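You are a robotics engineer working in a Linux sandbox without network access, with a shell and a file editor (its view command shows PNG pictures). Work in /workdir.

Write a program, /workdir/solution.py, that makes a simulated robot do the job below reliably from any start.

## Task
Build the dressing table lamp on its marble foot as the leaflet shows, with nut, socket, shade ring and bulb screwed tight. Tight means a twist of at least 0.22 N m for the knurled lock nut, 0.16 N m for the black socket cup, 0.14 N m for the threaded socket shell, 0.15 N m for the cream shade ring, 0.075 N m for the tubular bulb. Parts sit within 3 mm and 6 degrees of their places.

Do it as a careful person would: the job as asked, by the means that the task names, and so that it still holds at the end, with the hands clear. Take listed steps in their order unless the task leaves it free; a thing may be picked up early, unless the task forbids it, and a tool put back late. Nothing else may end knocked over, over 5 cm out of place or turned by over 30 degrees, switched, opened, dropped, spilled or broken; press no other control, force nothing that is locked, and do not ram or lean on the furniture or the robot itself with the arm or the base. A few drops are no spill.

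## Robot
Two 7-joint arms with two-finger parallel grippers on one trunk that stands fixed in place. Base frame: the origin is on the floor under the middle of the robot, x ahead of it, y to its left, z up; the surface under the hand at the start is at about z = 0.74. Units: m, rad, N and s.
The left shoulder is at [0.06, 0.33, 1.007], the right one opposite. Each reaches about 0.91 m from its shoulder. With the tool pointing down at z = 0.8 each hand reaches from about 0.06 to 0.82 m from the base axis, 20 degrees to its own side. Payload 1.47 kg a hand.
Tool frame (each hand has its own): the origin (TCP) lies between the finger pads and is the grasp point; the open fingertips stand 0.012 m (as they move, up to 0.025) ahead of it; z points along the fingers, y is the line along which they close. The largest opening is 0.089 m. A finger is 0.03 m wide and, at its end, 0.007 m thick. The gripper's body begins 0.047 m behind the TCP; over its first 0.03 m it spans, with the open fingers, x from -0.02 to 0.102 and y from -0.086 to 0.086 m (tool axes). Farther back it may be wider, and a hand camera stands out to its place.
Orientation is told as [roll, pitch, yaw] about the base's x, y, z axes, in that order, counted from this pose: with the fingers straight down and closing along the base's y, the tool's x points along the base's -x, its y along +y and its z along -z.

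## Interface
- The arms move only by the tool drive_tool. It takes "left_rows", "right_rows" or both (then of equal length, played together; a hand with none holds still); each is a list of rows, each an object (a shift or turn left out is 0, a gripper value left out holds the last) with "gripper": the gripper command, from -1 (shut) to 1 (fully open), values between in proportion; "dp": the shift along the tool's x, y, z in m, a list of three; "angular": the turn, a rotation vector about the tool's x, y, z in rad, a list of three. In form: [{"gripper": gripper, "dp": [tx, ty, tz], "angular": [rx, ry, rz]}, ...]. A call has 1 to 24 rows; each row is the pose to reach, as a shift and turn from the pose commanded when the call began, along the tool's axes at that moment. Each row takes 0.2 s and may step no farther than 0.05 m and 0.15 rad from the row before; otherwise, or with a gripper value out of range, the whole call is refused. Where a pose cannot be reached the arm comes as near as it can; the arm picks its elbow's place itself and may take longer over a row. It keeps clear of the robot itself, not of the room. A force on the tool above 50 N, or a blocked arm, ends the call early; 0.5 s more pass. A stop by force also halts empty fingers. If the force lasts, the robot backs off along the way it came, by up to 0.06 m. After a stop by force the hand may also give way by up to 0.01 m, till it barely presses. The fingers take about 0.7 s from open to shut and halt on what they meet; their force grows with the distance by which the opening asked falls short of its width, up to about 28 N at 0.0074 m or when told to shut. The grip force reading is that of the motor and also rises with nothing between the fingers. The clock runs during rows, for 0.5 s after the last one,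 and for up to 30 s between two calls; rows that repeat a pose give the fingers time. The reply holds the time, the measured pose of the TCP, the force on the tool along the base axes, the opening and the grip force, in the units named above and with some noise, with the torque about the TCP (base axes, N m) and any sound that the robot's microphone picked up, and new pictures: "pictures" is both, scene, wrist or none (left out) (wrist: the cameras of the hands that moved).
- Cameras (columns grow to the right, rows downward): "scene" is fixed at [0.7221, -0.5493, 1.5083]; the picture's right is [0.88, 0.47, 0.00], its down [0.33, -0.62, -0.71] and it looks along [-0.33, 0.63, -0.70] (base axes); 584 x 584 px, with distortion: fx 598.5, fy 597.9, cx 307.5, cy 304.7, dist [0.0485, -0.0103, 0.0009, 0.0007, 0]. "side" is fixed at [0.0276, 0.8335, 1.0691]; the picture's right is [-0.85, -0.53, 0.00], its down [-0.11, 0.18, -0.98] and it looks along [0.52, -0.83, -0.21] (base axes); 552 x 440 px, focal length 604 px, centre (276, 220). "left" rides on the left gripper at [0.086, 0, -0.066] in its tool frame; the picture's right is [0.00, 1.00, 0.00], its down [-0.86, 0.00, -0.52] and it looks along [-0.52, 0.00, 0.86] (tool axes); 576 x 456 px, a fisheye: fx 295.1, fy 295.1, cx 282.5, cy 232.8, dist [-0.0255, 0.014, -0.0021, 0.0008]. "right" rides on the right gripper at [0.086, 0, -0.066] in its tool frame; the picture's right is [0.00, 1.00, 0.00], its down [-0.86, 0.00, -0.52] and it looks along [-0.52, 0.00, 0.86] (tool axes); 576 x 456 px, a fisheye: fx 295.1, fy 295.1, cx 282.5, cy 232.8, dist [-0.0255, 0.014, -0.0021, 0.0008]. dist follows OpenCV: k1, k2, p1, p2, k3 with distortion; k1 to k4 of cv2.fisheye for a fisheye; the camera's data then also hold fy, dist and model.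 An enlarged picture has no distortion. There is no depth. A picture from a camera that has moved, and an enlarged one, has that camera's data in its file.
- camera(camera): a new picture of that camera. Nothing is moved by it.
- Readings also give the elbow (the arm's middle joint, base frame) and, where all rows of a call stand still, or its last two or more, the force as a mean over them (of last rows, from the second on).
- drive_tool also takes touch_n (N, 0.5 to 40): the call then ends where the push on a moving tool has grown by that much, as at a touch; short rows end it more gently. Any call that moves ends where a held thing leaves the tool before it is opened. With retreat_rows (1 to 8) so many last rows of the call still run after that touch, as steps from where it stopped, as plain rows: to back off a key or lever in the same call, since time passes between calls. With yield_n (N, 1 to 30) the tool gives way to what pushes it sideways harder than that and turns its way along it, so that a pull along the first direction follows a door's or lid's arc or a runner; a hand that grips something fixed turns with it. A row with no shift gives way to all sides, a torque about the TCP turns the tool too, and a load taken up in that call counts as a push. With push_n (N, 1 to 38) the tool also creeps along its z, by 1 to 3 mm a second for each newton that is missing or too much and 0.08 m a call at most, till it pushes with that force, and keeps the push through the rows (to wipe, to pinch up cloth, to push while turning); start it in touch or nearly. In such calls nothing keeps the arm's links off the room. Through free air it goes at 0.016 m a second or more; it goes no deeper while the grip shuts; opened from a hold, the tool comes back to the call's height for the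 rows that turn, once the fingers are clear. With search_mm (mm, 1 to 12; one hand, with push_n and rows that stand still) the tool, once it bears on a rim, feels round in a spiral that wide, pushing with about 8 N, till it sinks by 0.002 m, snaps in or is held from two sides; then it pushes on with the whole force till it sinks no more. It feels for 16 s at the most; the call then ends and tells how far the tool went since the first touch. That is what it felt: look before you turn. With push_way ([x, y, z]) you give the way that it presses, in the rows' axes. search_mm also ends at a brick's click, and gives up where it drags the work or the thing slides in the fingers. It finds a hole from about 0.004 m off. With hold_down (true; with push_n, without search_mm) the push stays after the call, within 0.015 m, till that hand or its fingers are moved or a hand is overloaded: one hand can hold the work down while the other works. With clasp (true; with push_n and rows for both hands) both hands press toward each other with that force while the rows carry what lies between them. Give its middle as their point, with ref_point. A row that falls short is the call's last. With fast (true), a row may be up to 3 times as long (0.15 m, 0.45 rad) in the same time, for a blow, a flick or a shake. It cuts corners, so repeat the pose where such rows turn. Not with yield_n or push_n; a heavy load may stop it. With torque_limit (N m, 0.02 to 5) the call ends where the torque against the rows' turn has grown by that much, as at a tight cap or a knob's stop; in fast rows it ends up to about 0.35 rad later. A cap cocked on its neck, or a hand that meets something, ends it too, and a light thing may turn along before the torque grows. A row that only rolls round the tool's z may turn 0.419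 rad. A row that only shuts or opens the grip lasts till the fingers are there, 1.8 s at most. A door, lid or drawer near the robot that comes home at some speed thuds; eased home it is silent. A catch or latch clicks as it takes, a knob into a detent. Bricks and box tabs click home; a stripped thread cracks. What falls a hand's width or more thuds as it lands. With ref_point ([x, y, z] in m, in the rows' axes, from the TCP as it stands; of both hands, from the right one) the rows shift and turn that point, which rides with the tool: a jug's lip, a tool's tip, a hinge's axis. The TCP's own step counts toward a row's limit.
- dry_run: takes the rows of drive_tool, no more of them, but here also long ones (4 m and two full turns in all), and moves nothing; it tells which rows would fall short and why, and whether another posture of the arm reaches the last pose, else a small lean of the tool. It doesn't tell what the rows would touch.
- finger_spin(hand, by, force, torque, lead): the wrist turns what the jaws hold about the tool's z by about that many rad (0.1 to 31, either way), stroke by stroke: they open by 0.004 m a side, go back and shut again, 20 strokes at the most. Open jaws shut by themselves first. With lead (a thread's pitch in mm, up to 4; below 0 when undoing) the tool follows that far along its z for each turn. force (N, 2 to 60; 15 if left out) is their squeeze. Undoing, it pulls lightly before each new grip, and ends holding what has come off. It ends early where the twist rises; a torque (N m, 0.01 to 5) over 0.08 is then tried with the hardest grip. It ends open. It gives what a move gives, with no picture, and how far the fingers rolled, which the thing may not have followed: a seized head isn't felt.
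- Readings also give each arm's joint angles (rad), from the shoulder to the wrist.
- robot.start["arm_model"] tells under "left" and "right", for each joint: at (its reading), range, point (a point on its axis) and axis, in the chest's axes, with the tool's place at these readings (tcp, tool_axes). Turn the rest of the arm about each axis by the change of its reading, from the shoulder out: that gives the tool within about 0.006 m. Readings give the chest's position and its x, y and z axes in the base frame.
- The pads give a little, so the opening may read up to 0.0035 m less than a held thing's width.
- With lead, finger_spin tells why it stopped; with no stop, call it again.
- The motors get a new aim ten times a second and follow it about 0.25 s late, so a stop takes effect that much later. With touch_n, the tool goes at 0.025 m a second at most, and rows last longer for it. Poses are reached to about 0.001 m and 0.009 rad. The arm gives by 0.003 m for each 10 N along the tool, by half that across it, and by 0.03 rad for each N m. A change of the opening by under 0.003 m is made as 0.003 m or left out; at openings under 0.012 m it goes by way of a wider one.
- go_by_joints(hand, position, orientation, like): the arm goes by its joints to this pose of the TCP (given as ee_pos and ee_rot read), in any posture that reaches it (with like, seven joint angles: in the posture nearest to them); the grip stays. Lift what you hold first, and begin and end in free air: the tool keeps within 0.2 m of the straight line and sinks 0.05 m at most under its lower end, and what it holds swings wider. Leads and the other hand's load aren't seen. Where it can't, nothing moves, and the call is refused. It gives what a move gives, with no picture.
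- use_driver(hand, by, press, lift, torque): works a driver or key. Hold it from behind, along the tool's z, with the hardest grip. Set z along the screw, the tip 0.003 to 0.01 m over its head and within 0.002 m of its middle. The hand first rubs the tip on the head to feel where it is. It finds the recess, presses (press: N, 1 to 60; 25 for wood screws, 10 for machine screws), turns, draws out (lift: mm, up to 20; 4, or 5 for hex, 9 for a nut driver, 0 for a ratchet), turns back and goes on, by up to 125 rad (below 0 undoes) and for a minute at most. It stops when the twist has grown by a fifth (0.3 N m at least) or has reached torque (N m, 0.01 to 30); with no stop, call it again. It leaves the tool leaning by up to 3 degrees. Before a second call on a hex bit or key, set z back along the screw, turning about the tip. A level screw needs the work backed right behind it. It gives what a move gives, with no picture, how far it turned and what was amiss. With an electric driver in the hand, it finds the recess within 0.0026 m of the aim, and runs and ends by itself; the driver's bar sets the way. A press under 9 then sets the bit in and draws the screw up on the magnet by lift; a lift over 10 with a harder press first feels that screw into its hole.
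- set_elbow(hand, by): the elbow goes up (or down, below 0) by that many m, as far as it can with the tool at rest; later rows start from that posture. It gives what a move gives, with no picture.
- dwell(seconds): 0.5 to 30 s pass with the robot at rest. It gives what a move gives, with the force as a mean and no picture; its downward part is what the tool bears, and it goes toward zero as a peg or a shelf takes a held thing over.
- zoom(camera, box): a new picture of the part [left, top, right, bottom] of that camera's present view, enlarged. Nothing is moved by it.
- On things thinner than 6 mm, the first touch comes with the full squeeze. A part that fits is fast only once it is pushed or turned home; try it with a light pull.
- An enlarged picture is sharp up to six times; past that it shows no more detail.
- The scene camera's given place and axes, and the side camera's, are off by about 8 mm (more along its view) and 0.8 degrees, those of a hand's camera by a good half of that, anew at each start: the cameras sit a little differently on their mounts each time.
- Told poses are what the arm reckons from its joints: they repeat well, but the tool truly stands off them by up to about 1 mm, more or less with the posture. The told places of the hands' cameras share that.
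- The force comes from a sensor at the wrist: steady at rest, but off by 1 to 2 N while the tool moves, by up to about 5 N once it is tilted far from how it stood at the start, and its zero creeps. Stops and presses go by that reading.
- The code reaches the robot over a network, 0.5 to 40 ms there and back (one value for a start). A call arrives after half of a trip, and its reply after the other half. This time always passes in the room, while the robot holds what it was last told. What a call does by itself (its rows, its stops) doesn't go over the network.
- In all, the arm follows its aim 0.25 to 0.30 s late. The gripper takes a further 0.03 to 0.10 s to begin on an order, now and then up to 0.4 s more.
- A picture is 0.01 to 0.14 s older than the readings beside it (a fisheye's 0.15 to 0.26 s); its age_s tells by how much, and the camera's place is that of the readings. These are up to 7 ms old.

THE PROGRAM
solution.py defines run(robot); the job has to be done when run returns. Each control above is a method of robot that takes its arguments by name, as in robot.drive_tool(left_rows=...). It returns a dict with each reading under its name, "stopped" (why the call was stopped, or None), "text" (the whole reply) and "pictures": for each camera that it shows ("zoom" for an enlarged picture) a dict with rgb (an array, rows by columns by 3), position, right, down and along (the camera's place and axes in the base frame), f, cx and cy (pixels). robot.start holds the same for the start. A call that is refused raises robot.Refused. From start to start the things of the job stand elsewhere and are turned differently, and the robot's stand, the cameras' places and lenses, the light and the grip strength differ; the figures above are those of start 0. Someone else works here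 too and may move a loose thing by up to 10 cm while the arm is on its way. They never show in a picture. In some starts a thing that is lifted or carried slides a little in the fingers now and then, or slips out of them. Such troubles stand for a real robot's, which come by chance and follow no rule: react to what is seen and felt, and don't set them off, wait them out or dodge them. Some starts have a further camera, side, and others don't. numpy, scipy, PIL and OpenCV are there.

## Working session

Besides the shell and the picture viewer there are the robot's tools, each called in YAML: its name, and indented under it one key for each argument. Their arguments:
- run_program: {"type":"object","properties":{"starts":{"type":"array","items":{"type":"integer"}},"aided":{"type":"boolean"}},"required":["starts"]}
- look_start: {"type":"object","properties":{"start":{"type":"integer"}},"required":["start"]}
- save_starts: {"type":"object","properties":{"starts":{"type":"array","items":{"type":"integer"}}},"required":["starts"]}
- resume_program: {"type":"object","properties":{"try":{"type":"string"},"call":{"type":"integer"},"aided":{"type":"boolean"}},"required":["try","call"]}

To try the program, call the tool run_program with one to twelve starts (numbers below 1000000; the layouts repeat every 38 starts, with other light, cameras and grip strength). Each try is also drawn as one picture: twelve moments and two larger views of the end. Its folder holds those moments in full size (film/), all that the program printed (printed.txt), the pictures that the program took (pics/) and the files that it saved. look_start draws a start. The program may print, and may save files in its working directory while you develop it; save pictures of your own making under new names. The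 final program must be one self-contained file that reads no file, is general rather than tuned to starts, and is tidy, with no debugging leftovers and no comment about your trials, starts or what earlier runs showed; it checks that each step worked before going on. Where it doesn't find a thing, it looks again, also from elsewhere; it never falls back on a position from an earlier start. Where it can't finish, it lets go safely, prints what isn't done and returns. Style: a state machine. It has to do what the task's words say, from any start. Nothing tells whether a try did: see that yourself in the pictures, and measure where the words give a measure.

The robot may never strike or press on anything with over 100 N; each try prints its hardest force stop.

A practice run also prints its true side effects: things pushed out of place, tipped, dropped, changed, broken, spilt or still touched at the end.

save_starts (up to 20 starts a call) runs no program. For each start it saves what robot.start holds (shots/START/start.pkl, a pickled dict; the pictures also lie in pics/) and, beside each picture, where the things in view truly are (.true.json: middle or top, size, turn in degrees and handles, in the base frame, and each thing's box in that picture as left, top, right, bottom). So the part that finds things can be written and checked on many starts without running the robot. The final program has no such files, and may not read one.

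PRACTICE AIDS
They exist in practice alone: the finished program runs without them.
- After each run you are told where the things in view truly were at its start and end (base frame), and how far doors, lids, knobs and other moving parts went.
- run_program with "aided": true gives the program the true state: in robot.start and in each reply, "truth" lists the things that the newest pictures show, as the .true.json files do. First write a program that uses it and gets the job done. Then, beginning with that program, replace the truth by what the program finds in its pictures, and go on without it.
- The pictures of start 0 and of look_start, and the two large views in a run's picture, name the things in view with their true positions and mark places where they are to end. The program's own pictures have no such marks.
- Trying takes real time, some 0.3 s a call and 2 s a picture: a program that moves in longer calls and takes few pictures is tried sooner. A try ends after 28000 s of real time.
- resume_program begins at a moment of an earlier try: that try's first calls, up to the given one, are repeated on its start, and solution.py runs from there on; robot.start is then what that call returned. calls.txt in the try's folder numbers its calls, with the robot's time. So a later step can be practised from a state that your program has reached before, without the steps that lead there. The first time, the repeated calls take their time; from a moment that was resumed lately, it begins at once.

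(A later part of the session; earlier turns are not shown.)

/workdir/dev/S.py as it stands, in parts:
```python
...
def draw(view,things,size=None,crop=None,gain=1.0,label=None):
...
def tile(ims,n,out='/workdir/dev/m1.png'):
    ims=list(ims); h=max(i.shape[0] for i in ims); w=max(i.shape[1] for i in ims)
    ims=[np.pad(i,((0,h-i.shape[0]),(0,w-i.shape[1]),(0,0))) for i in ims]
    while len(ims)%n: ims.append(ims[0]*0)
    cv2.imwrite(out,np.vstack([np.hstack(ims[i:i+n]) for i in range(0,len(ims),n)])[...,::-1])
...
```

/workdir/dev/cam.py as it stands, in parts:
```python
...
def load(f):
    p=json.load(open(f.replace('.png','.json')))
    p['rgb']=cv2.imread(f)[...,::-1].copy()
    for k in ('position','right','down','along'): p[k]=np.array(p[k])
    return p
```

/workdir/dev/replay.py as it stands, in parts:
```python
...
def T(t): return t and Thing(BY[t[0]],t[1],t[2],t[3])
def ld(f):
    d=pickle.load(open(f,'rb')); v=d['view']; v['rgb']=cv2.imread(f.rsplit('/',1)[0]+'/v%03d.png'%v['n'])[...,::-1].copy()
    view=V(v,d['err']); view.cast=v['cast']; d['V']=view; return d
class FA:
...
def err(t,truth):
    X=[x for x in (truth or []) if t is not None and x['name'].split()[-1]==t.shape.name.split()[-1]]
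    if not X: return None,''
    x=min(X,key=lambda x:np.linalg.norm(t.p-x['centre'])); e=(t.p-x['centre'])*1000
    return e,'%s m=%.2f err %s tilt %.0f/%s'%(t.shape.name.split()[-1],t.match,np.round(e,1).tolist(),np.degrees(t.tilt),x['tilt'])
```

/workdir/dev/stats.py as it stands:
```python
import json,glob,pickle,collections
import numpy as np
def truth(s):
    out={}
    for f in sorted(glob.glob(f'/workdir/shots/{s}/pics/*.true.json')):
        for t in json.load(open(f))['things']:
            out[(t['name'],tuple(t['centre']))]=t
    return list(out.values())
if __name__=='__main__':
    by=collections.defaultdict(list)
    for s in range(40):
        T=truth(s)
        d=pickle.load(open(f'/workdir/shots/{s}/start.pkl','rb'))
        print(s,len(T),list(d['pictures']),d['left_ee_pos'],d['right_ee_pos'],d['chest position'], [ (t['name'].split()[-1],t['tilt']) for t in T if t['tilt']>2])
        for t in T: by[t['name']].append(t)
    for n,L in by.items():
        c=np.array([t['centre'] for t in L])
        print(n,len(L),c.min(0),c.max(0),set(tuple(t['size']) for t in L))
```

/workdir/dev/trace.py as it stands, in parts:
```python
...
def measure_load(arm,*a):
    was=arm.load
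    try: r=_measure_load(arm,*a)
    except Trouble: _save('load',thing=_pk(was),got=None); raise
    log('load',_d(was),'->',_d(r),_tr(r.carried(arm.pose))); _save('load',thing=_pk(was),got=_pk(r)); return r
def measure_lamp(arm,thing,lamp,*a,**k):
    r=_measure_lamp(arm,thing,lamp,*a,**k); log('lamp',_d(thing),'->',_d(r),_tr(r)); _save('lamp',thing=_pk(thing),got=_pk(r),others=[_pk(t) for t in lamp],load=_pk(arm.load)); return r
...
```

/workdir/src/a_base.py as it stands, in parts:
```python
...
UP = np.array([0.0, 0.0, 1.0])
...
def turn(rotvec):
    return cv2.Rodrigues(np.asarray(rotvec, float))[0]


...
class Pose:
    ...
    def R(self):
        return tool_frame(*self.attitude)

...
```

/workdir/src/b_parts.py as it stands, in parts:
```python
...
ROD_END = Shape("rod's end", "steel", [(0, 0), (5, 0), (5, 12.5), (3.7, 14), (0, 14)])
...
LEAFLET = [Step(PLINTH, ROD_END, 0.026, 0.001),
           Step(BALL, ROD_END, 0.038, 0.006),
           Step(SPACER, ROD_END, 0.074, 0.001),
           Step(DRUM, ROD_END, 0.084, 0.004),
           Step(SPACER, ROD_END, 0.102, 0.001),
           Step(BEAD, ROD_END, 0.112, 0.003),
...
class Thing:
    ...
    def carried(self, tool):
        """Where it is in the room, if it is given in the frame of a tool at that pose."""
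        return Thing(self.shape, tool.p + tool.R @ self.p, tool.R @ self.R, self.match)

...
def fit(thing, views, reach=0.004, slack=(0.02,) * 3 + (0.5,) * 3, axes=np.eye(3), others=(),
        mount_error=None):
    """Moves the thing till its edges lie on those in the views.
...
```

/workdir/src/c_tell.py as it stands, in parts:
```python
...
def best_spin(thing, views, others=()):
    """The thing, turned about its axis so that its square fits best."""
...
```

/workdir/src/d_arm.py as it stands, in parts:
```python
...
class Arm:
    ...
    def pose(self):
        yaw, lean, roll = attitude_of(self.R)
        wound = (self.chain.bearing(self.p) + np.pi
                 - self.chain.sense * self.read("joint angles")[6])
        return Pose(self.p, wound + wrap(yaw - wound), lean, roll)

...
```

run_program:
  starts: [0,1,3,5,6,18,20,22]
  aided: true

```text
start 0: the program ran to its end; ended at 1404 s after 668 calls; force stops 0; side effects: none; picture: runs/017_start0/film.png
truly, at the start (base frame, m): brass plinth middle [0.343, 0.305, 0.755], turned -90.0 degrees; teal ceramic ball middle [0.489, 0.205, 0.767], turned 116.0 degrees; brass spacer middle [0.342, 0.243, 0.754], turned 88.0 degrees; walnut drum middle [0.582, 0.282, 0.758], turned 157.0 degrees; brass spacer middle [0.287, 0.239, 0.751], turned -28.0 degrees; pink ceramic bead middle [0.305, 0.161, 0.76], turned 177.0 degrees; porcelain core middle [0.255, -0.038, 0.751], turned -87.0 degrees; brass gallery dish middle [0.347, -0.254, 0.752], turned -149.0 degrees; amber glass chimney middle [0.59, -0.048, 0.791], turned -172.0 degrees; brass crown middle [0.59, 0.072, 0.763], turned 180.0 degrees; knurled lock nut middle [0.436, 0.299, 0.754], turned -92.0 degrees; black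 socket cup middle [0.612, 0.133, 0.752], turned -84.0 degrees; threaded socket shell middle [0.425, -0.122, 0.767], turned -90.0 degrees; cream shade ring middle [0.354, -0.154, 0.758], turned 175.0 degrees; tubular bulb middle [0.57, -0.133, 0.783], turned -132.0 degrees; lamp leaflet middle [0.779, 0.145, 0.873], turned -92.0 degrees
truly, at the end (base frame, m): brass plinth middle [0.443, 0.065, 0.781], turned -91.0 degrees; teal ceramic ball middle [0.443, 0.065, 0.805], turned 119.0 degrees; brass spacer middle [0.443, 0.066, 0.856], turned -124.0 degrees; walnut drum middle [0.444, 0.065, 0.842], turned 157.0 degrees; brass spacer middle [0.444, 0.065, 0.828], turned 34.0 degrees; pink ceramic bead middle [0.443, 0.066, 0.872], turned 169.0 degrees; porcelain core middle [0.443, 0.065, 0.925], turned -90.0 degrees; brass gallery dish middle [0.443, 0.066, 0.928], turned -155.0 degrees; amber glass chimney middle [0.444, 0.066, 0.968], turned -172.0 degrees; brass crown middle [0.445, 0.066, 1.018], turned 180.0 degrees; knurled lock nut middle [0.443, 0.065, 0.888], turned -100.0 degrees; black socket cup middle [0.443, 0.065, 0.906], turned -85.0 degrees; threaded socket shell middle [0.443, 0.065, 0.931], turned -90.0 degrees; cream shade ring middle [0.443, 0.065, 0.935], turned -131.0 degrees; tubular bulb middle [0.443, 0.065, 0.964], turned -140.0 degrees; yellow t-shirt middle [0.6, -0.478, 0.775], its own corners (two of the hem, then the upper outer ends) [[0.573, -0.436, 0.741], [0.61, -0.476, 0.741], [0.573, -0.591, 0.741], [0.564, -0.508, 0.741]], the middle of its top edge [0.579, -0.51, 0.798], 16% lying open
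Trouble: the brass spacer is not where it was.
Trouble: the brass spacer is not where it was.
Trouble: the porcelain core is not where it was.
Trouble: the shade ring did not go down.
The lamp is built.

start 1: the program ran to its end; ended at 1442 s after 661 calls; force stops 0; side effects: none; picture: runs/017_start1/film.png
truly, at the start (base frame, m): brass plinth middle [0.424, 0.084, 0.755], turned -4.0 degrees; teal ceramic ball middle [0.623, 0.015, 0.767], turned -90.0 degrees; brass spacer middle [0.531, -0.023, 0.754], turned 112.0 degrees; walnut drum middle [0.65, 0.082, 0.758], turned -172.0 degrees; brass spacer middle [0.704, 0.048, 0.749], turned 3.0 degrees; pink ceramic bead middle [0.557, 0.048, 0.76], turned 151.0 degrees; porcelain core middle [0.683, -0.192, 0.769], turned 12.0 degrees; brass gallery dish middle [0.46, -0.447, 0.753], turned 162.0 degrees; amber glass chimney middle [0.744, -0.27, 0.763], turned 76.0 degrees; brass crown middle [0.677, -0.061, 0.763], turned -135.0 degrees; knurled lock nut middle [0.425, 0.013, 0.754], turned -173.0 degrees; black socket cup middle [0.338, -0.262, 0.752], turned -31.0 degrees; threaded socket shell middle [0.553, -0.353, 0.767], turned -30.0 degrees; cream shade ring middle [0.695, -0.435, 0.756], turned 12.0 degrees; tubular bulb middle [0.479, -0.38, 0.783], turned -145.0 degrees; marble lamp foot middle [0.543, -0.135, 0.825], turned -90.0 degrees
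truly, at the end (base frame, m): brass plinth middle [0.543, -0.136, 0.781], turned 42.0 degrees; teal ceramic ball middle [0.543, -0.135, 0.805], turned -90.0 degrees; brass spacer middle [0.543, -0.135, 0.828], turned 112.0 degrees; walnut drum middle [0.543, -0.135, 0.842], turned -113.0 degrees; brass spacer middle [0.543, -0.135, 0.856], turned 91.0 degrees; pink ceramic bead middle [0.544, -0.135, 0.872], turned 151.0 degrees; porcelain core middle [0.543, -0.135, 0.925], turned 77.0 degrees; brass gallery dish middle [0.544, -0.136, 0.928], turned -56.0 degrees; amber glass chimney middle [0.544, -0.136, 0.968], turned 2.0 degrees; brass crown middle [0.545, -0.135, 1.018], turned -119.0 degrees; knurled lock nut middle [0.543, -0.135, 0.888], turned 169.0 degrees; black socket cup middle [0.543, -0.135, 0.906], turned -98.0 degrees; threaded socket shell middle [0.543, -0.135, 0.931], turned -29.0 degrees; cream shade ring middle [0.543, -0.135, 0.935], turned -159.0 degrees; tubular bulb middle [0.543, -0.135, 0.964], turned -150.0 degrees
Trouble: the porcelain core did not go down.
Trouble: the shade ring did not go down.
Trouble: the shade ring has slid in the fingers.
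The lamp is built.

start 3: the program ran to its end; ended at 1217 s after 530 calls; force stops 0; side effects: none; picture: runs/017_start3/film.png
truly, at the start (base frame, m): brass plinth middle [0.425, 0.114, 0.755], turned -26.0 degrees; teal ceramic ball middle [0.634, 0.137, 0.767], turned -89.0 degrees; brass spacer middle [0.351, 0.089, 0.754], turned 47.0 degrees; walnut drum middle [0.626, -0.076, 0.758], turned 41.0 degrees; brass spacer middle [0.553, 0.031, 0.754], turned 137.0 degrees; pink ceramic bead middle [0.504, 0.163, 0.76], turned -150.0 degrees; porcelain core middle [0.391, -0.215, 0.769], turned 148.0 degrees; brass gallery dish middle [0.522, -0.324, 0.754], turned -90.0 degrees; amber glass chimney middle [0.64, -0.172, 0.791], turned -141.0 degrees; brass crown middle [0.351, -0.046, 0.763], turned 146.0 degrees; knurled lock nut middle [0.355, 0.029, 0.754], turned -108.0 degrees; black socket cup middle [0.542, -0.203, 0.761], turned -29.0 degrees; threaded socket shell middle [0.622, -0.353, 0.767], turned 106.0 degrees; cream shade ring middle [0.585, -0.272, 0.758], turned 178.0 degrees; tubular bulb middle [0.662, -0.303, 0.774], turned -59.0 degrees; marble lamp foot middle [0.493, -0.085, 0.825], turned -90.0 degrees
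truly, at the end (base frame, m): brass plinth middle [0.494, -0.085, 0.781], turned 19.0 degrees; teal ceramic ball middle [0.493, -0.086, 0.805], turned -90.0 degrees; brass spacer middle [0.494, -0.085, 0.856], turned 47.0 degrees; walnut drum middle [0.494, -0.085, 0.842], turned 43.0 degrees; brass spacer middle [0.494, -0.085, 0.828], turned 136.0 degrees; pink ceramic bead middle [0.494, -0.085, 0.872], turned -150.0 degrees; porcelain core middle [0.493, -0.085, 0.925], turned 117.0 degrees; brass gallery dish middle [0.494, -0.085, 0.928], turned -98.0 degrees; amber glass chimney middle [0.493, -0.085, 0.968], turned -141.0 degrees; brass crown middle [0.493, -0.084, 1.018], turned 147.0 degrees; knurled lock nut middle [0.493, -0.085, 0.888], turned -115.0 degrees; black socket cup middle [0.493, -0.085, 0.906], turned 32.0 degrees; threaded socket shell middle [0.493, -0.085, 0.931], turned 102.0 degrees; cream shade ring middle [0.493, -0.085, 0.935], turned 161.0 degrees; tubular bulb middle [0.493, -0.085, 0.964], turned -51.0 degrees
Trouble: the socket cup is not where it was.
Trouble: the bulb is not where it was.
The lamp is built.

start 5: the program ran to its end; ended at 1432 s after 620 calls; force stops 0; side effects: none; picture: runs/017_start5/film.png
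truly, at the start (base frame, m): brass plinth middle [0.24, 0.249, 0.754], turned 4.0 degrees; teal ceramic ball middle [0.56, 0.145, 0.763], turned 48.0 degrees; brass spacer middle [0.267, 0.019, 0.754], turned 168.0 degrees; walnut drum middle [0.548, 0.015, 0.757], turned -107.0 degrees; brass spacer middle [0.552, 0.216, 0.75], turned 60.0 degrees; pink ceramic bead middle [0.335, 0.203, 0.76], turned 145.0 degrees; porcelain core middle [0.534, -0.135, 0.769], turned 46.0 degrees; brass gallery dish middle [0.31, -0.208, 0.754], turned -179.0 degrees; amber glass chimney middle [0.611, -0.079, 0.764], turned 82.0 degrees; brass crown middle [0.466, 0.169, 0.763], turned -169.0 degrees; knurled lock nut middle [0.278, 0.109, 0.754], turned 170.0 degrees; black socket cup middle [0.275, -0.081, 0.761], turned -111.0 degrees; threaded socket shell middle [0.429, -0.165, 0.767], turned 134.0 degrees; cream shade ring middle [0.555, -0.222, 0.755], turned 76.0 degrees; tubular bulb middle [0.557, -0.276, 0.774], turned 12.0 degrees; marble lamp foot middle [0.393, 0.015, 0.825], turned -90.0 degrees
truly, at the end (base frame, m): brass plinth middle [0.392, 0.015, 0.781], turned -167.0 degrees; teal ceramic ball middle [0.392, 0.015, 0.805], turned 36.0 degrees; brass spacer middle [0.392, 0.015, 0.828], turned 168.0 degrees; walnut drum middle [0.393, 0.015, 0.842], turned -12.0 degrees; brass spacer middle [0.393, 0.015, 0.856], turned 53.0 degrees; pink ceramic bead middle [0.393, 0.015, 0.872], turned 144.0 degrees; porcelain core middle [0.392, 0.015, 0.925], turned 52.0 degrees; brass gallery dish middle [0.393, 0.014, 0.928], turned 175.0 degrees; amber glass chimney middle [0.393, 0.015, 0.968], turned 49.0 degrees; brass crown middle [0.393, 0.015, 1.018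], turned -168.0 degrees; knurled lock nut middle [0.392, 0.015, 0.888], turned 145.0 degrees; black socket cup middle [0.392, 0.015, 0.906], turned -33.0 degrees; threaded socket shell middle [0.392, 0.015, 0.931], turned 129.0 degrees; cream shade ring middle [0.392, 0.015, 0.935], turned -83.0 degrees; tubular bulb middle [0.392, 0.015, 0.964], turned 7.0 degrees; yellow t-shirt middle [0.55, -0.528, 0.775], its own corners (two of the hem, then the upper outer ends) [[0.523, -0.486, 0.741], [0.56, -0.526, 0.741], [0.523, -0.641, 0.741], [0.514, -0.558, 0.741]], the middle of its top edge [0.529, -0.56, 0.798], 16% lying open
  return _methods._mean(a, axis=axis, dtype=dtype,
  ret = ret.dtype.type(ret / rcount)
Trouble: the socket cup is not where it was.
The lamp is built.

start 6: the program ran to its end; ended at 1413 s after 641 calls; force stops 0; side effects: none; picture: runs/017_start6/film.png
truly, at the start (base frame, m): brass plinth middle [0.255, 0.047, 0.755], turned 138.0 degrees; teal ceramic ball middle [0.531, 0.052, 0.767], turned 153.0 degrees; brass spacer middle [0.318, 0.039, 0.754], turned 77.0 degrees; walnut drum middle [0.282, 0.128, 0.758], turned 174.0 degrees; brass spacer middle [0.391, 0.133, 0.754], turned -49.0 degrees; pink ceramic bead middle [0.443, 0.092, 0.76], turned -14.0 degrees; porcelain core middle [0.27, -0.184, 0.769], turned 75.0 degrees; brass gallery dish middle [0.311, -0.347, 0.754], turned 88.0 degrees; amber glass chimney middle [0.542, -0.171, 0.791], turned -177.0 degrees; brass crown middle [0.508, -0.055, 0.763], turned -90.0 degrees; knurled lock nut middle [0.254, -0.046, 0.754], turned -47.0 degrees; black socket cup middle [0.189, -0.109, 0.752], turned 29.0 degrees; threaded socket shell middle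 [0.518, -0.435, 0.754], turned 171.0 degrees; cream shade ring middle [0.503, -0.244, 0.758], turned 107.0 degrees; tubular bulb middle [0.426, -0.337, 0.783], turned -149.0 degrees; marble lamp foot middle [0.393, -0.085, 0.825], turned -90.0 degrees
truly, at the end (base frame, m): brass plinth middle [0.393, -0.084, 0.781], turned 127.0 degrees; teal ceramic ball middle [0.393, -0.084, 0.805], turned 142.0 degrees; brass spacer middle [0.393, -0.085, 0.856], turned 66.0 degrees; walnut drum middle [0.393, -0.084, 0.842], turned -123.0 degrees; brass spacer middle [0.392, -0.085, 0.828], turned -69.0 degrees; pink ceramic bead middle [0.393, -0.084, 0.872], turned -25.0 degrees; porcelain core middle [0.393, -0.084, 0.925], turned 46.0 degrees; brass gallery dish middle [0.393, -0.084, 0.928], turned 81.0 degrees; amber glass chimney middle [0.394, -0.084, 0.968], turned -177.0 degrees; brass crown middle [0.395, -0.083, 1.018], turned -90.0 degrees; knurled lock nut middle [0.393, -0.084, 0.888], turned -1.0 degrees; black socket cup middle [0.393, -0.084, 0.906], turned 51.0 degrees; threaded socket shell middle [0.393, -0.084, 0.931], turned 105.0 degrees; cream shade ring middle [0.393, -0.084, 0.935], turned -117.0 degrees; tubular bulb middle [0.393, -0.084, 0.964], turned -155.0 degrees; yellow t-shirt middle [0.55, -0.628, 0.775], its own corners (two of the hem, then the upper outer ends) [[0.524, -0.586, 0.741], [0.561, -0.625, 0.741], [0.523, -0.741, 0.741], [0.514, -0.658, 0.741]], the middle of its top edge [0.529, -0.66, 0.798], 16% lying open
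Trouble: the walnut drum did not go down.
Trouble: the lock nut did not go down.
Trouble: the shade ring did not go down.
Trouble: the shade ring did not go down.
The lamp is built.

start 18: the program ran to its end; ended at 1348 s after 617 calls; force stops 0; side effects: none; picture: runs/017_start18/film.png
truly, at the start (base frame, m): brass plinth middle [0.453, 0.158, 0.755], turned 38.0 degrees; teal ceramic ball middle [0.528, -0.051, 0.767], turned 174.0 degrees; brass spacer middle [0.484, 0.036, 0.754], turned 89.0 degrees; walnut drum middle [0.549, 0.118, 0.756], turned 147.0 degrees; brass spacer middle [0.263, 0.169, 0.754], turned 55.0 degrees; pink ceramic bead middle [0.255, -0.014, 0.76], turned 60.0 degrees; porcelain core middle [0.59, -0.155, 0.751], turned 77.0 degrees; brass gallery dish middle [0.288, -0.356, 0.754], turned -59.0 degrees; amber glass chimney middle [0.44, -0.219, 0.791], turned 67.0 degrees; brass crown middle [0.352, 0.152, 0.763], turned -27.0 degrees; knurled lock nut middle [0.542, 0.043, 0.754], turned 122.0 degrees; black socket cup middle [0.352, -0.195, 0.761], turned 5.0 degrees; threaded socket shell middle [0.278, -0.259, 0.767], turned 162.0 degrees; cream shade ring middle [0.509, -0.295, 0.758], turned -170.0 degrees; tubular bulb middle [0.513, -0.411, 0.774], turned -52.0 degrees; marble lamp foot middle [0.393, -0.085, 0.825], turned -90.0 degrees
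truly, at the end (base frame, m): brass plinth middle [0.393, -0.084, 0.781], turned 39.0 degrees; teal ceramic ball middle [0.393, -0.084, 0.805], turned -119.0 degrees; brass spacer middle [0.393, -0.085, 0.828], turned 88.0 degrees; walnut drum middle [0.393, -0.084, 0.842], turned -127.0 degrees; brass spacer middle [0.392, -0.085, 0.856], turned 54.0 degrees; pink ceramic bead middle [0.393, -0.085, 0.872], turned 59.0 degrees; porcelain core middle [0.393, -0.085, 0.925], turned 74.0 degrees; brass gallery dish middle [0.394, -0.085, 0.928], turned -61.0 degrees; amber glass chimney middle [0.394, -0.085, 0.968], turned 67.0 degrees; brass crown middle [0.394, -0.086, 1.018], turned -27.0 degrees; knurled lock nut middle [0.393, -0.085, 0.888], turned 104.0 degrees; black socket cup middle [0.393, -0.085, 0.906], turned -11.0 degrees; threaded socket shell middle [0.393, -0.085, 0.931], turned 165.0 degrees; cream shade ring middle [0.393, -0.085, 0.935], turned 179.0 degrees; tubular bulb middle [0.393, -0.085, 0.964], turned 18.0 degrees; yellow t-shirt middle [0.55, -0.628, 0.775], its own corners (two of the hem, then the upper outer ends) [[0.524, -0.586, 0.741], [0.561, -0.625, 0.741], [0.523, -0.741, 0.741], [0.514, -0.658, 0.741]], the middle of its top edge [0.529, -0.66, 0.798], 16% lying open
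  return _methods._mean(a, axis=axis, dtype=dtype,
  ret = ret.dtype.type(ret / rcount)
Trouble: the teal ball is not where it was.
Trouble: the walnut drum did not go down.
Trouble: the porcelain core did not go down.
Trouble: the porcelain core did not go down.
Trouble: the bulb is not where it was.
The lamp is built.

start 20: the program ran to its end; ended at 269 s after 170 calls; force stops 0; side effects: dl ball is still touched; picture: runs/017_start20/film.png
truly, at the start (base frame, m): brass plinth middle [0.286, 0.212, 0.753], turned -55.0 degrees; teal ceramic ball middle [0.283, 0.31, 0.764], turned 61.0 degrees; brass spacer middle [0.378, 0.299, 0.754], turned -1.0 degrees; walnut drum middle [0.568, 0.099, 0.758], turned -94.0 degrees; brass spacer middle [0.461, 0.329, 0.754], turned -55.0 degrees; pink ceramic bead middle [0.398, 0.187, 0.76], turned 1.0 degrees; porcelain core middle [0.31, -0.058, 0.769], turned 41.0 degrees; brass gallery dish middle [0.403, -0.166, 0.754], turned 158.0 degrees; amber glass chimney middle [0.645, -0.08, 0.763], turned 71.0 degrees; brass crown middle [0.6, 0.277, 0.761], turned 71.0 degrees; knurled lock nut middle [0.606, 0.155, 0.749], turned 82.0 degrees; black socket cup middle [0.466, -0.048, 0.761], turned -174.0 degrees; threaded socket shell middle [0.54, -0.149, 0.767], turned 9.0 degrees; cream shade ring middle [0.319, -0.306, 0.749], turned -86.0 degrees; tubular bulb middle [0.556, -0.208, 0.783], turned 5.0 degrees; marble lamp foot middle [0.443, 0.065, 0.825], turned -90.0 degrees
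truly, at the end (base frame, m): brass plinth middle [0.442, 0.064, 0.781], turned -109.0 degrees; teal ceramic ball middle [0.283, 0.309, 0.818], turned 61.0 degrees; brass spacer middle [0.378, 0.299, 0.754], turned -1.0 degrees; walnut drum middle [0.568, 0.099, 0.758], turned -94.0 degrees; brass spacer middle [0.461, 0.329, 0.754], turned -55.0 degrees; pink ceramic bead middle [0.398, 0.187, 0.76], turned 1.0 degrees; porcelain core middle [0.31, -0.058, 0.769], turned 41.0 degrees; brass gallery dish middle [0.403, -0.166, 0.754], turned 158.0 degrees; amber glass chimney middle [0.645, -0.08, 0.763], turned 71.0 degrees; brass crown middle [0.6, 0.277, 0.761], turned 71.0 degrees; knurled lock nut middle [0.606, 0.155, 0.749], turned 82.0 degrees; black socket cup middle [0.466, -0.048, 0.761], turned -174.0 degrees; threaded socket shell middle [0.54, -0.149, 0.767], turned 9.0 degrees; cream shade ring middle [0.319, -0.306, 0.749], turned -86.0 degrees; tubular bulb middle [0.556, -0.208, 0.783], turned 5.0 degrees; marble lamp foot middle [0.443, 0.065, 0.825], turned -90.0 degrees
Trouble: no free way for the right arm.
Trouble: no free way for the right arm.
Trouble: no free way for the right arm.
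Trouble: no free way for the right arm.
Trouble: no free way for the right arm.
Trouble: no free way for the right arm.
Trouble: no free way for the right arm.
Trouble: no free way for the right arm.
Trouble: no free way for the right arm.
Trouble: no free way for the right arm.
Trouble: no free way for the right arm.
Trouble: no free way for the right arm.
Trouble: no free way for the right arm.
Trouble: no free way for the right arm.
Trouble: no free way for the right arm.
Trouble: no free way for the right arm.
Trouble: no free way for the right arm.
Trouble: no free way for the right arm.
Trouble: no free way for the right arm.
Trouble: no free way for the right arm.
Trouble: no free way for the right arm.
Trouble: no free way for the right arm.
Trouble: no free way for the right arm.
Trouble: no free way for the right arm.
Not done: teal ball, brass spacer, walnut drum, brass spacer, pink bead, lock nut, socket cup, porcelain core, socket shell, gallery dish, shade ring, bulb, glass chimney, brass crown

start 22: the program ran to its end; ended at 1505 s after 664 calls; force stops 0; side effects: none; picture: runs/017_start22/film.png
truly, at the start (base frame, m): brass plinth middle [0.526, 0.267, 0.755], turned -6.0 degrees; teal ceramic ball middle [0.453, 0.167, 0.767], turned 76.0 degrees; brass spacer middle [0.528, 0.172, 0.754], turned 86.0 degrees; walnut drum middle [0.608, 0.229, 0.754], turned -65.0 degrees; brass spacer middle [0.289, 0.161, 0.752], turned 99.0 degrees; pink ceramic bead middle [0.586, 0.135, 0.76], turned 173.0 degrees; porcelain core middle [0.555, -0.01, 0.769], turned 155.0 degrees; brass gallery dish middle [0.342, -0.144, 0.754], turned 97.0 degrees; amber glass chimney middle [0.648, -0.1, 0.763], turned 92.0 degrees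; brass crown middle [0.558, 0.045, 0.763], turned -90.0 degrees; knurled lock nut middle [0.289, 0.244, 0.752], turned 164.0 degrees; black socket cup middle [0.657, -0.017, 0.752], turned 90.0 degrees; threaded socket shell middle [0.478, -0.186, 0.767], turned -96.0 degrees; cream shade ring middle [0.585, -0.289, 0.757], turned -161.0 degrees; tubular bulb middle [0.497, -0.313, 0.774], turned 12.0 degrees; marble lamp foot middle [0.443, 0.015, 0.825], turned -90.0 degrees
truly, at the end (base frame, m): brass plinth middle [0.443, 0.014, 0.781], turned 68.0 degrees; teal ceramic ball middle [0.444, 0.015, 0.805], turned 76.0 degrees; brass spacer middle [0.444, 0.015, 0.828], turned 86.0 degrees; walnut drum middle [0.444, 0.015, 0.842], turned -12.0 degrees; brass spacer middle [0.444, 0.015, 0.856], turned -50.0 degrees; pink ceramic bead middle [0.443, 0.015, 0.872], turned 172.0 degrees; porcelain core middle [0.443, 0.015, 0.925], turned 112.0 degrees; brass gallery dish middle [0.444, 0.015, 0.928], turned 83.0 degrees; amber glass chimney middle [0.444, 0.015, 0.968], turned 36.0 degrees; brass crown middle [0.445, 0.015, 1.018], turned -90.0 degrees; knurled lock nut middle [0.443, 0.015, 0.888], turned -40.0 degrees; black socket cup middle [0.443, 0.015, 0.906], turned -63.0 degrees; threaded socket shell middle [0.443, 0.015, 0.931], turned -101.0 degrees; cream shade ring middle [0.443, 0.015, 0.935], turned -74.0 degrees; tubular bulb middle [0.443, 0.015, 0.964], turned 5.0 degrees; yellow t-shirt middle [0.6, -0.528, 0.775], its own corners (two of the hem, then the upper outer ends) [[0.574, -0.486, 0.741], [0.611, -0.525, 0.741], [0.573, -0.641, 0.741], [0.564, -0.558, 0.741]], the middle of its top edge [0.579, -0.56, 0.798], 16% lying open
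Trouble: the brass plinth is not where it was.
Trouble: the lock nut did not go down.
Trouble: the shade ring did not go down.
The lamp is built.
```

```bash
cd /workdir
cat > dev/tr.sh <<'E'
#!/bin/bash
# tr.sh glob pattern before after
for d in runs/$1; do sed 's/ p=/ /g; s/ax=\[-\?0.0, -\?0.0, -\?1.0\]//g; s/drive_tool/dt/; s/go_by_joints/gj/; s/ t[0-9.]* [0-9.]*+[0-9.]* / /; s/ \[\(-\?[0-9.]*,\)\{6\}-\?[0-9.]*\]//; s/{.touch_n.: \([0-9]*\)}/T\1/' $d/log.txt | grep -v ' zoom ' | grep -B$3 -A$4 -- "$2" | cut -c1-${5:-190} | sed "s/^/${d##*start}: /"; done
E
chmod +x dev/tr.sh; dev/tr.sh '017*' 'ring did not go' 7 0 | grep -v '====='
```

```text
0: 561 dt r  [0.4431,0.0658,1.0236] [-0.002,0.0,-1.997] [-0.2,-1.2,0.1] 0.039  
0: # load ring [0.4, -0.0, 25.7]  m=0.00 -> ring [-2.7, 0.2, 28.3] ax=[0.049, -0.002, -0.999] m=0.80 ERR [-1.9, -2.7, -2.7] tilt 3/0 yaw 175.0
0: # lamp shell [442.4, 65.0, 931.0]  m=0.75 -> shell [442.5, 65.5, 931.0]  m=0.71 ERR [-0.5, 0.5, -0.0] tilt 0/0 yaw -76.0
0: 564 dt r  [0.4427,0.0664,0.9906] [-0.002,0.047,-1.997] [-0.3,-0.7,0.1] 0.039  
0: 565 dt r  [0.4428,0.0665,0.9907] [-0.002,0.047,-1.997] [-0.1,-0.9,0.0] 0.039  
0: 566 dt r T8 [0.4441,0.0677,0.9806] [0.003,0.056,-1.995] [0.0,-1.6,0.1] 0.039 stopped in row 13 (right hand): TOUCH 
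0: # !!!!! TROUBLE the shade ring did not go down
1: # load ring [-2.8, 0.5, 26.7] ax=[0.051, -0.002, -0.999] m=0.71 -> ring [-2.7, 0.2, 26.5] ax=[0.051, -0.001, -0.999] m=0.71 ERR [-0.9, -2.0, -2.2] tilt 0/2 yaw 89.0
1: # lamp shell [544.4, -134.3, 931.0]  m=0.69 -> shell [545.2, -132.8, 931.0]  m=0.65 ERR [2.2, 2.2, -0.0] tilt 0/0 yaw -30.0
1: 515 dt r  [0.5455,-0.1313,0.989] [-0.002,0.056,-2.236] [-0.4,0.1,-0.4] 0.0397  
1: 516 dt r  [0.5468,-0.1317,0.9888] [-0.002,0.056,-2.236] [-0.3,0.3,-0.6] 0.0397  
1: 517 dt r  [0.5454,-0.1313,0.989] [0.004,0.043,-2.236] [-0.2,0.1,-0.6] 0.0397  
1: 518 dt r T8 [0.5459,-0.131,0.9795] [-0.002,0.054,-2.234] [0.0,0.2,-0.7] 0.0397 stopped in row 13 (right hand): TOUCH 
1: # !!!!! TROUBLE the shade ring did not go down
22: # load ring [0.6, 0.0, 25.8]  m=0.00 -> ring [-3.5, 0.7, 27.9] ax=[0.058, -0.01, -0.998] m=0.77 ERR [-1.1, -3.3, -2.2] tilt 3/1 yaw -134.0
22: # lamp shell [443.7, 14.1, 931.0]  m=0.73 -> shell [443.4, 14.3, 931.0]  m=0.70 ERR [0.4, -0.7, -0.0] tilt 0/0 yaw -87.0
22: 536 dt r  [0.444,0.0161,0.9899] [-0.005,0.063,-2.016] [0.3,0.2,0.3] 0.0392  
22: 537 dt r  [0.4436,0.0172,0.9909] [-0.01,0.054,-2.016] [0.1,-0.3,0.6] 0.0392  
22: 538 dt r  [0.444,0.0162,0.9906] [-0.017,0.059,-2.016] [0.3,0.1,1.0] 0.0392  
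22: 539 dt r T8 [0.4439,0.0164,0.9815] [-0.01,0.059,-2.014] [0.2,-0.2,0.5] 0.0392 stopped in row 11 (right hand): TOUCH 
22: # !!!!! TROUBLE the shade ring did not go down
6: # load ring [-2.9, -0.2, 26.9] ax=[0.047, -0.003, -0.999] m=0.73 -> ring [-3.0, -0.5, 26.8] ax=[0.047, -0.005, -0.999] m=0.72 ERR [-2.0, -0.4, -2.0] tilt 0/3 yaw 107.0
6: # lamp shell [394.2, -83.2, 931.0]  m=0.63 -> shell [395.4, -82.2, 931.0]  m=0.60 ERR [2.4, 1.8, -0.0] tilt 0/0 yaw 114.0
6: 534 dt r  [0.3971,-0.0821,0.9888] [-0.002,0.053,-2.618] [-0.1,0.3,-0.2] 0.0386  
6: 535 dt r  [0.397,-0.0821,0.9896] [-0.009,0.045,-2.618] [0.1,0.2,-0.5] 0.0386  
6: 536 dt r  [0.3977,-0.081,0.9895] [0.005,0.047,-2.618] [0.1,0.3,-0.3] 0.0386  
6: 537 dt r T8 [0.3979,-0.0812,0.9827] [-0.002,0.051,-2.618] [0.1,0.3,0.2] 0.0386 stopped in row 10 (right hand): TOUCH 
6: # !!!!! TROUBLE the shade ring did not go down
6: --
6: 541 dt r  [0.3921,-0.0844,1.0253] [-0.004,0.044,-1.319] [0.1,0.3,-0.5] 0.0386  
6: # load ring [-3.0, -0.5, 26.8] ax=[0.047, -0.005, -0.999] m=0.72 -> ring [-3.3, 0.7, 26.2] ax=[0.104, 0.009, -0.995] m=0.76 ERR [1.2, -1.3, -2.1] tilt 4/1 yaw -179.0
6: # lamp shell [393.5, -83.7, 931.0]  m=0.73 -> shell [393.0, -83.2, 931.0]  m=0.69 ERR [-0.0, 0.8, -0.0] tilt 0/0 yaw 114.0
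6: 544 dt r  [0.3922,-0.0828,0.9889] [0.005,0.106,-1.32] [-0.1,0.1,-0.3] 0.0386  
6: 545 dt r  [0.3921,-0.0827,0.989] [0.005,0.106,-1.318] [0.0,0.2,-0.3] 0.0386  
6: 546 dt r T8 [0.3926,-0.0829,0.983] [0.005,0.106,-1.318] [-0.1,0.2,0.3] 0.0386 stopped in row 9 (right hand): TOUCH 
6: # !!!!! TROUBLE the shade ring did not go down
```

```bash
cd /workdir/dev; export OMP_NUM_THREADS=1; python3 -c "
from stats import *
for t in truth(9): print(t['name'],t['size'],t['centre'][2],end=' | ')
"; cat > t17.py <<'E'
from replay import *
name,kind=sys.argv[1],sys.argv[2]; ims=[]
for f in sorted(glob.glob('../runs/%s/v*_%s.pkl'%(sys.argv[3],kind))):
    d=pickle.load(open(f,'rb'))
    if name not in d['thing'][0]: continue
    d=ld(f); A=FA(d); a,b=T(d['thing']),T(d['got'])
    if kind=='load':
        if a.match>0: continue
        a,b=a.carried(A.pose),b.carried(A.pose)
    ims+=[draw(d['V'],[a],size=420,crop=a.shape.size+.008,gain=1.6,label=f[8:-4]),draw(d['V'],[b],size=420,crop=(a.p,a.shape.size+.008),gain=1.6,label='m%.2f'%b.match)]
    if len(ims)>=int(sys.argv[4]): break
tile(ims,4)
E
python3 t17.py ring load '017*' 8
```

```text
brass plinth [0.042, 0.042, 0.012] 0.755 | teal ceramic ball [0.052, 0.052, 0.036] 0.767 | brass spacer [0.025, 0.025, 0.01] 0.754 | walnut drum [0.044, 0.044, 0.018] 0.758 | brass spacer [0.025, 0.025, 0.01] 0.754 | pink ceramic bead [0.036, 0.036, 0.022] 0.76 | porcelain core [0.021, 0.021, 0.04] 0.769 | brass gallery dish [0.056, 0.056, 0.01] 0.754 | amber glass chimney [0.048, 0.048, 0.085] 0.791 | brass crown [0.05, 0.05, 0.028] 0.763 | knurled lock nut [0.028, 0.028, 0.01] 0.754 | black socket cup [0.032, 0.032, 0.024] 0.752 | threaded socket shell [0.032, 0.032, 0.036] 0.767 | cream shade ring [0.04, 0.04, 0.019] 0.749 | tubular bulb [0.022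, 0.022, 0.068] 0.783 | marble lamp foot [0.14, 0.14, 0.153] 0.825 | 
```

View /workdir/dev/m1.png

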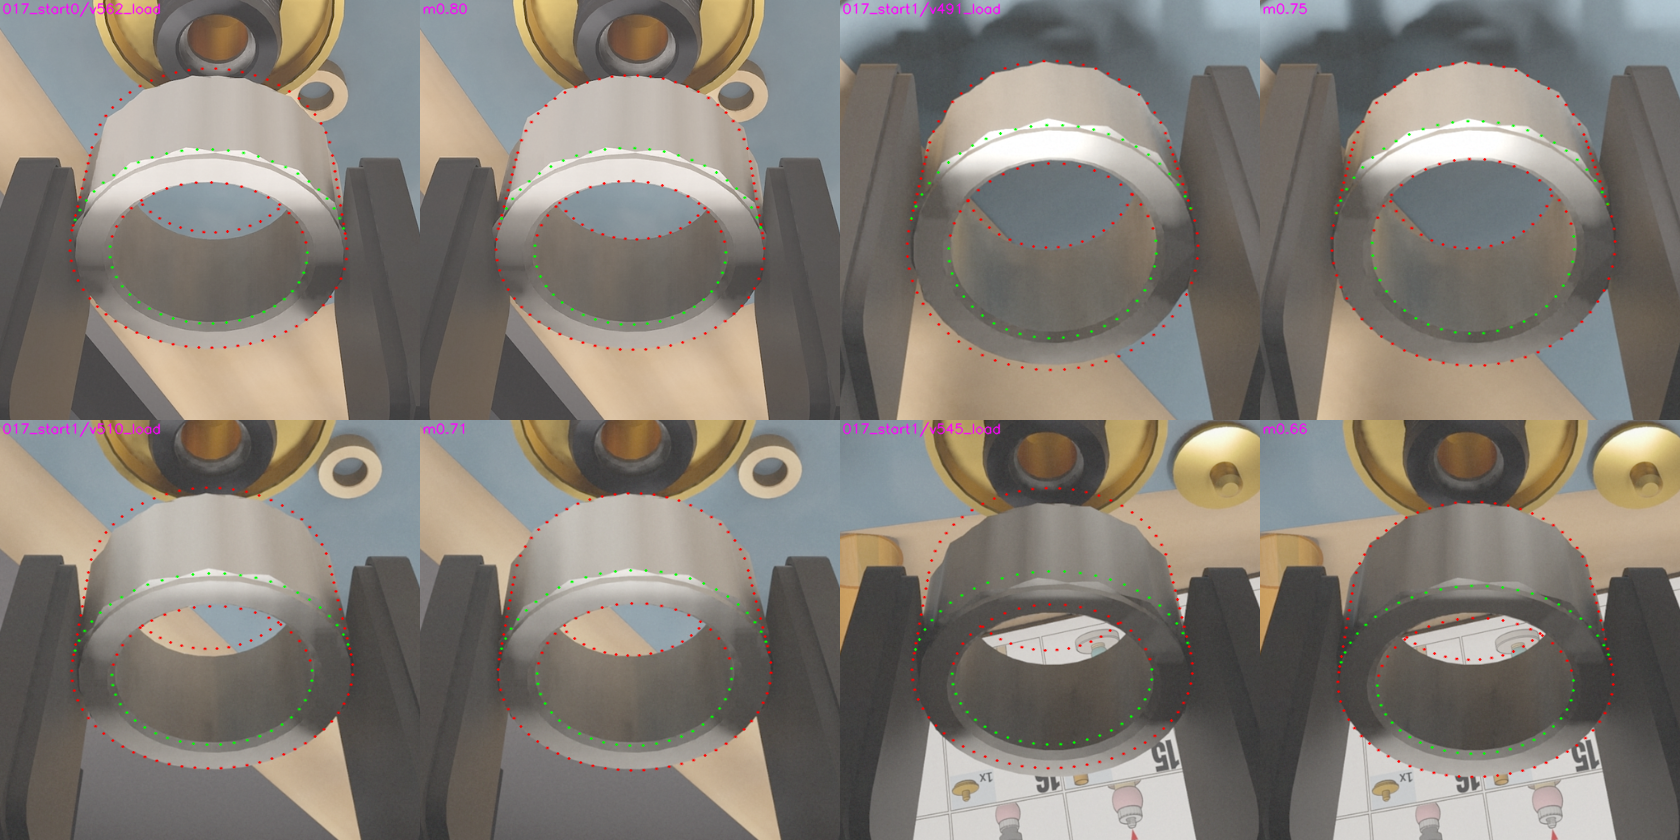

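```bash
cd /workdir/dev; export OMP_NUM_THREADS=1; cat > t18.py <<'E'
from replay import *
import collections
redo=len(sys.argv)>2
S=collections.defaultdict(list)
for dr in sorted(glob.glob('../runs/'+sys.argv[1])):
    last=None
    for f in sorted(glob.glob(dr+'/v*_l*.pkl')):
        d=pickle.load(open(f,'rb'))
        if d['got'] is None: continue
        A=FA(d); a,b=T(d['thing']),T(d['got'])
        if d['kind']=='load':
            if redo and a.match==0: A=FA(ld(f)); b=measure_load(A)
            last=None
            e,_=err(b.carried(A.pose),d['truth']); e0,_=err(a.carried(A.pose),d['truth'])
            if e is None or a.match>0: continue
            Y=turn(UP*A.pose.yaw); tilt=np.degrees(np.arccos(np.clip(a.R[:,2]@b.R[:,2],-1,1)))
            last=e@Y; S[a.shape.name,'load'].append(np.r_[e@Y,e0@Y,tilt,b.match]); nm=a.shape.name
        elif d['load'] and last is not None:
            if redo: d=ld(f); b=measure_lamp(FA(d),a,[T(t) for t in d['others']])
            tr=[x for x in d['truth'] if x['name'].split()[-1]==('foot' if a.shape is ROD_END else a.shape.name.split()[-1])]
            if tr: e=(b.p-tr[0]['centre'])*1000@Y; S[nm,'rel'].append(np.r_[e[:2],last[:2]-e[:2],b.match])
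            last=None
for st in dict.fromkeys(s.shape.name for s in LEAFLET):
    L=np.array(S[st,'load']); R=np.array(S[st,'rel']); f=lambda x:' '.join('%4.1f'%v for v in x)
    print('%-14s n%2d meas %s sd %s | prior %s sd %s | tilted %d m %.2f'%(st,len(L),f(L[:,:3].mean(0)),f(L[:,:3].std(0)),f(L[:,3:6].mean(0)),f(L[:,3:6].std(0)),(L[:,6]>1).sum(),L[:,7].mean()),'' if not len(R) else '| onto %s rel %s sd %s m %.2f'%(f(R[:,:2].mean(0)),f(R[:,2:4].mean(0)),f(R[:,2:4].std(0)),R[:,4].mean()))
E
python3 t18.py '017*'
```

```text
brass plinth   n10 meas  0.2 -0.1  0.2 sd  0.5  1.0  0.3 | prior  0.3 -0.1  0.1 sd  0.7  0.6  0.3 | tilted 2 m 0.84 | onto  0.5  0.0 rel -0.4 -0.2 sd  0.5  0.5 m 0.75
teal ball      n 8 meas  0.3 -0.3 -0.1 sd  0.7  1.0  0.3 | prior  0.7  0.1 -0.0 sd  1.1  0.5  0.3 | tilted 1 m 0.81 | onto  0.7 -0.2 rel -0.3  0.1 sd  0.3  0.5 m 0.76
brass spacer   n18 meas  0.6 -0.1 -0.0 sd  0.8  1.0  0.3 | prior  0.4 -0.0  0.0 sd  0.8  0.4  0.3 | tilted 1 m 0.89 | onto  0.3 -0.2 rel  0.3  0.2 sd  0.4  0.3 m 0.78
walnut drum    n10 meas -0.1 -0.1 -0.1 sd  0.9  0.7  0.3 | prior -0.1  0.1 -0.1 sd  1.0  0.2  0.4 | tilted 1 m 0.78 | onto -0.1 -0.1 rel -0.0 -0.1 sd  0.5  0.4 m 0.80
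pink bead      n 7 meas  0.2 -0.2 -0.2 sd  0.6  0.5  0.3 | prior  0.2 -0.1 -0.2 sd  0.7  0.5  0.3 | tilted 0 m 0.84 | onto -0.4 -0.1 rel  0.5 -0.0 sd  0.3  0.6 m 0.81
lock nut       n 8 meas -0.1  0.0 -0.2 sd  0.7  0.8  0.2 | prior -0.5 -0.1 -0.2 sd  1.0  0.3  0.2 | tilted 0 m 0.85 | onto -0.6  0.0 rel  0.5  0.0 sd  1.2  0.3 m 0.78
socket cup     n13 meas -0.4  0.1  0.4 sd  0.7  0.5  0.7 | prior -0.3  0.1  0.2 sd  0.5  0.3  0.5 | tilted 1 m 0.70 | onto -0.7 -0.0 rel  0.4 -0.1 sd  0.6  0.3 m 0.82
porcelain core n10 meas  0.5  0.2 -0.6 sd  0.6  0.7  0.7 | prior  0.0 -0.2 -0.2 sd  0.7  0.5  0.3 | tilted 7 m 0.77 | onto -0.2  0.4 rel  0.8 -0.0 sd  0.3  0.5 m 0.83
socket shell   n 9 meas  0.6  0.5 -0.6 sd  0.5  0.4  0.4 | prior  0.0  0.1 -0.4 sd  0.6  0.5  0.4 | tilted 0 m 0.66 | onto  0.3  0.5 rel  0.5  0.0 sd  0.6  0.2 m 0.84
gallery dish   n 9 meas  0.8 -0.1 -0.2 sd  0.9  0.9  0.4 | prior  0.9 -0.3 -0.0 sd  0.8  0.6  0.6 | tilted 1 m 0.79 | onto  0.2  0.1 rel  0.6 -0.2 sd  0.3  0.2 m 0.73
shade ring     n11 meas  2.2 -0.1 -2.1 sd  0.9  0.5  0.5 | prior -0.6 -0.4 -0.1 sd  0.6  0.2  0.5 | tilted 10 m 0.74 | onto -0.3  0.1 rel  2.8 -0.1 sd  0.5  0.3 m 0.67
bulb           n 7 meas -0.6  0.3  0.5 sd  0.6  0.6  0.9 | prior -0.0 -0.2 -0.2 sd  0.5  0.4  0.2 | tilted 3 m 0.75 | onto  0.3  0.5 rel -0.9 -0.3 sd  0.6  0.5 m 0.76
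glass chimney  n10 meas  0.2 -0.1  0.0 sd  0.5  0.6  0.3 | prior  0.6 -0.2  0.1 sd  0.6  0.5  0.4 | tilted 1 m 0.80 | onto  0.2 -0.1 rel  0.2 -0.1 sd  0.4  0.5 m 0.89
brass crown    n 7 meas  0.1 -0.5 -0.1 sd  0.4  0.9  0.3 | prior  0.1  0.0 -0.2 sd  0.4  0.6  0.3 | tilted 0 m 0.82 | onto -0.2 -0.6 rel  0.3  0.1 sd  0.3  0.4 m 0.82
```

```bash
cd /workdir/dev; export OMP_NUM_THREADS=1; cat > t19.py <<'E'
from replay import *
ims=[]
for name,kind,run,k in [a.split(',') for a in sys.argv[1:]]:
    fs=[f for f in sorted(glob.glob('../runs/%s/v*_%s.pkl'%(run,kind))) if name in pickle.load(open(f,'rb'))['thing'][0]]
    f=fs[int(k)]; d=ld(f); A=FA(d); a=T(d['thing'] if kind=='load' else d['got'])
    if kind=='load':
        a=a.carried(A.pose); a=best_spin(fit(a,[d['V']],0.002,(0.002,0.001,0.0001)+(0.001,)*3,A.R),[d['V']])
    ims+=[draw(d['V'],[a],size=520,crop=a.shape.size+.002,gain=1.7,label=f[8:-4]+' %.2f'%a.match)]
tile(ims,3)
E
python3 t19.py core,load,017_start3,0 bulb,load,017_start22,0 shell,load,017_start22,0 ring,examine,017_start3,0 shell,examine,017_start3,0 cup,load,017_start3,0
```

```text
(no output)
```

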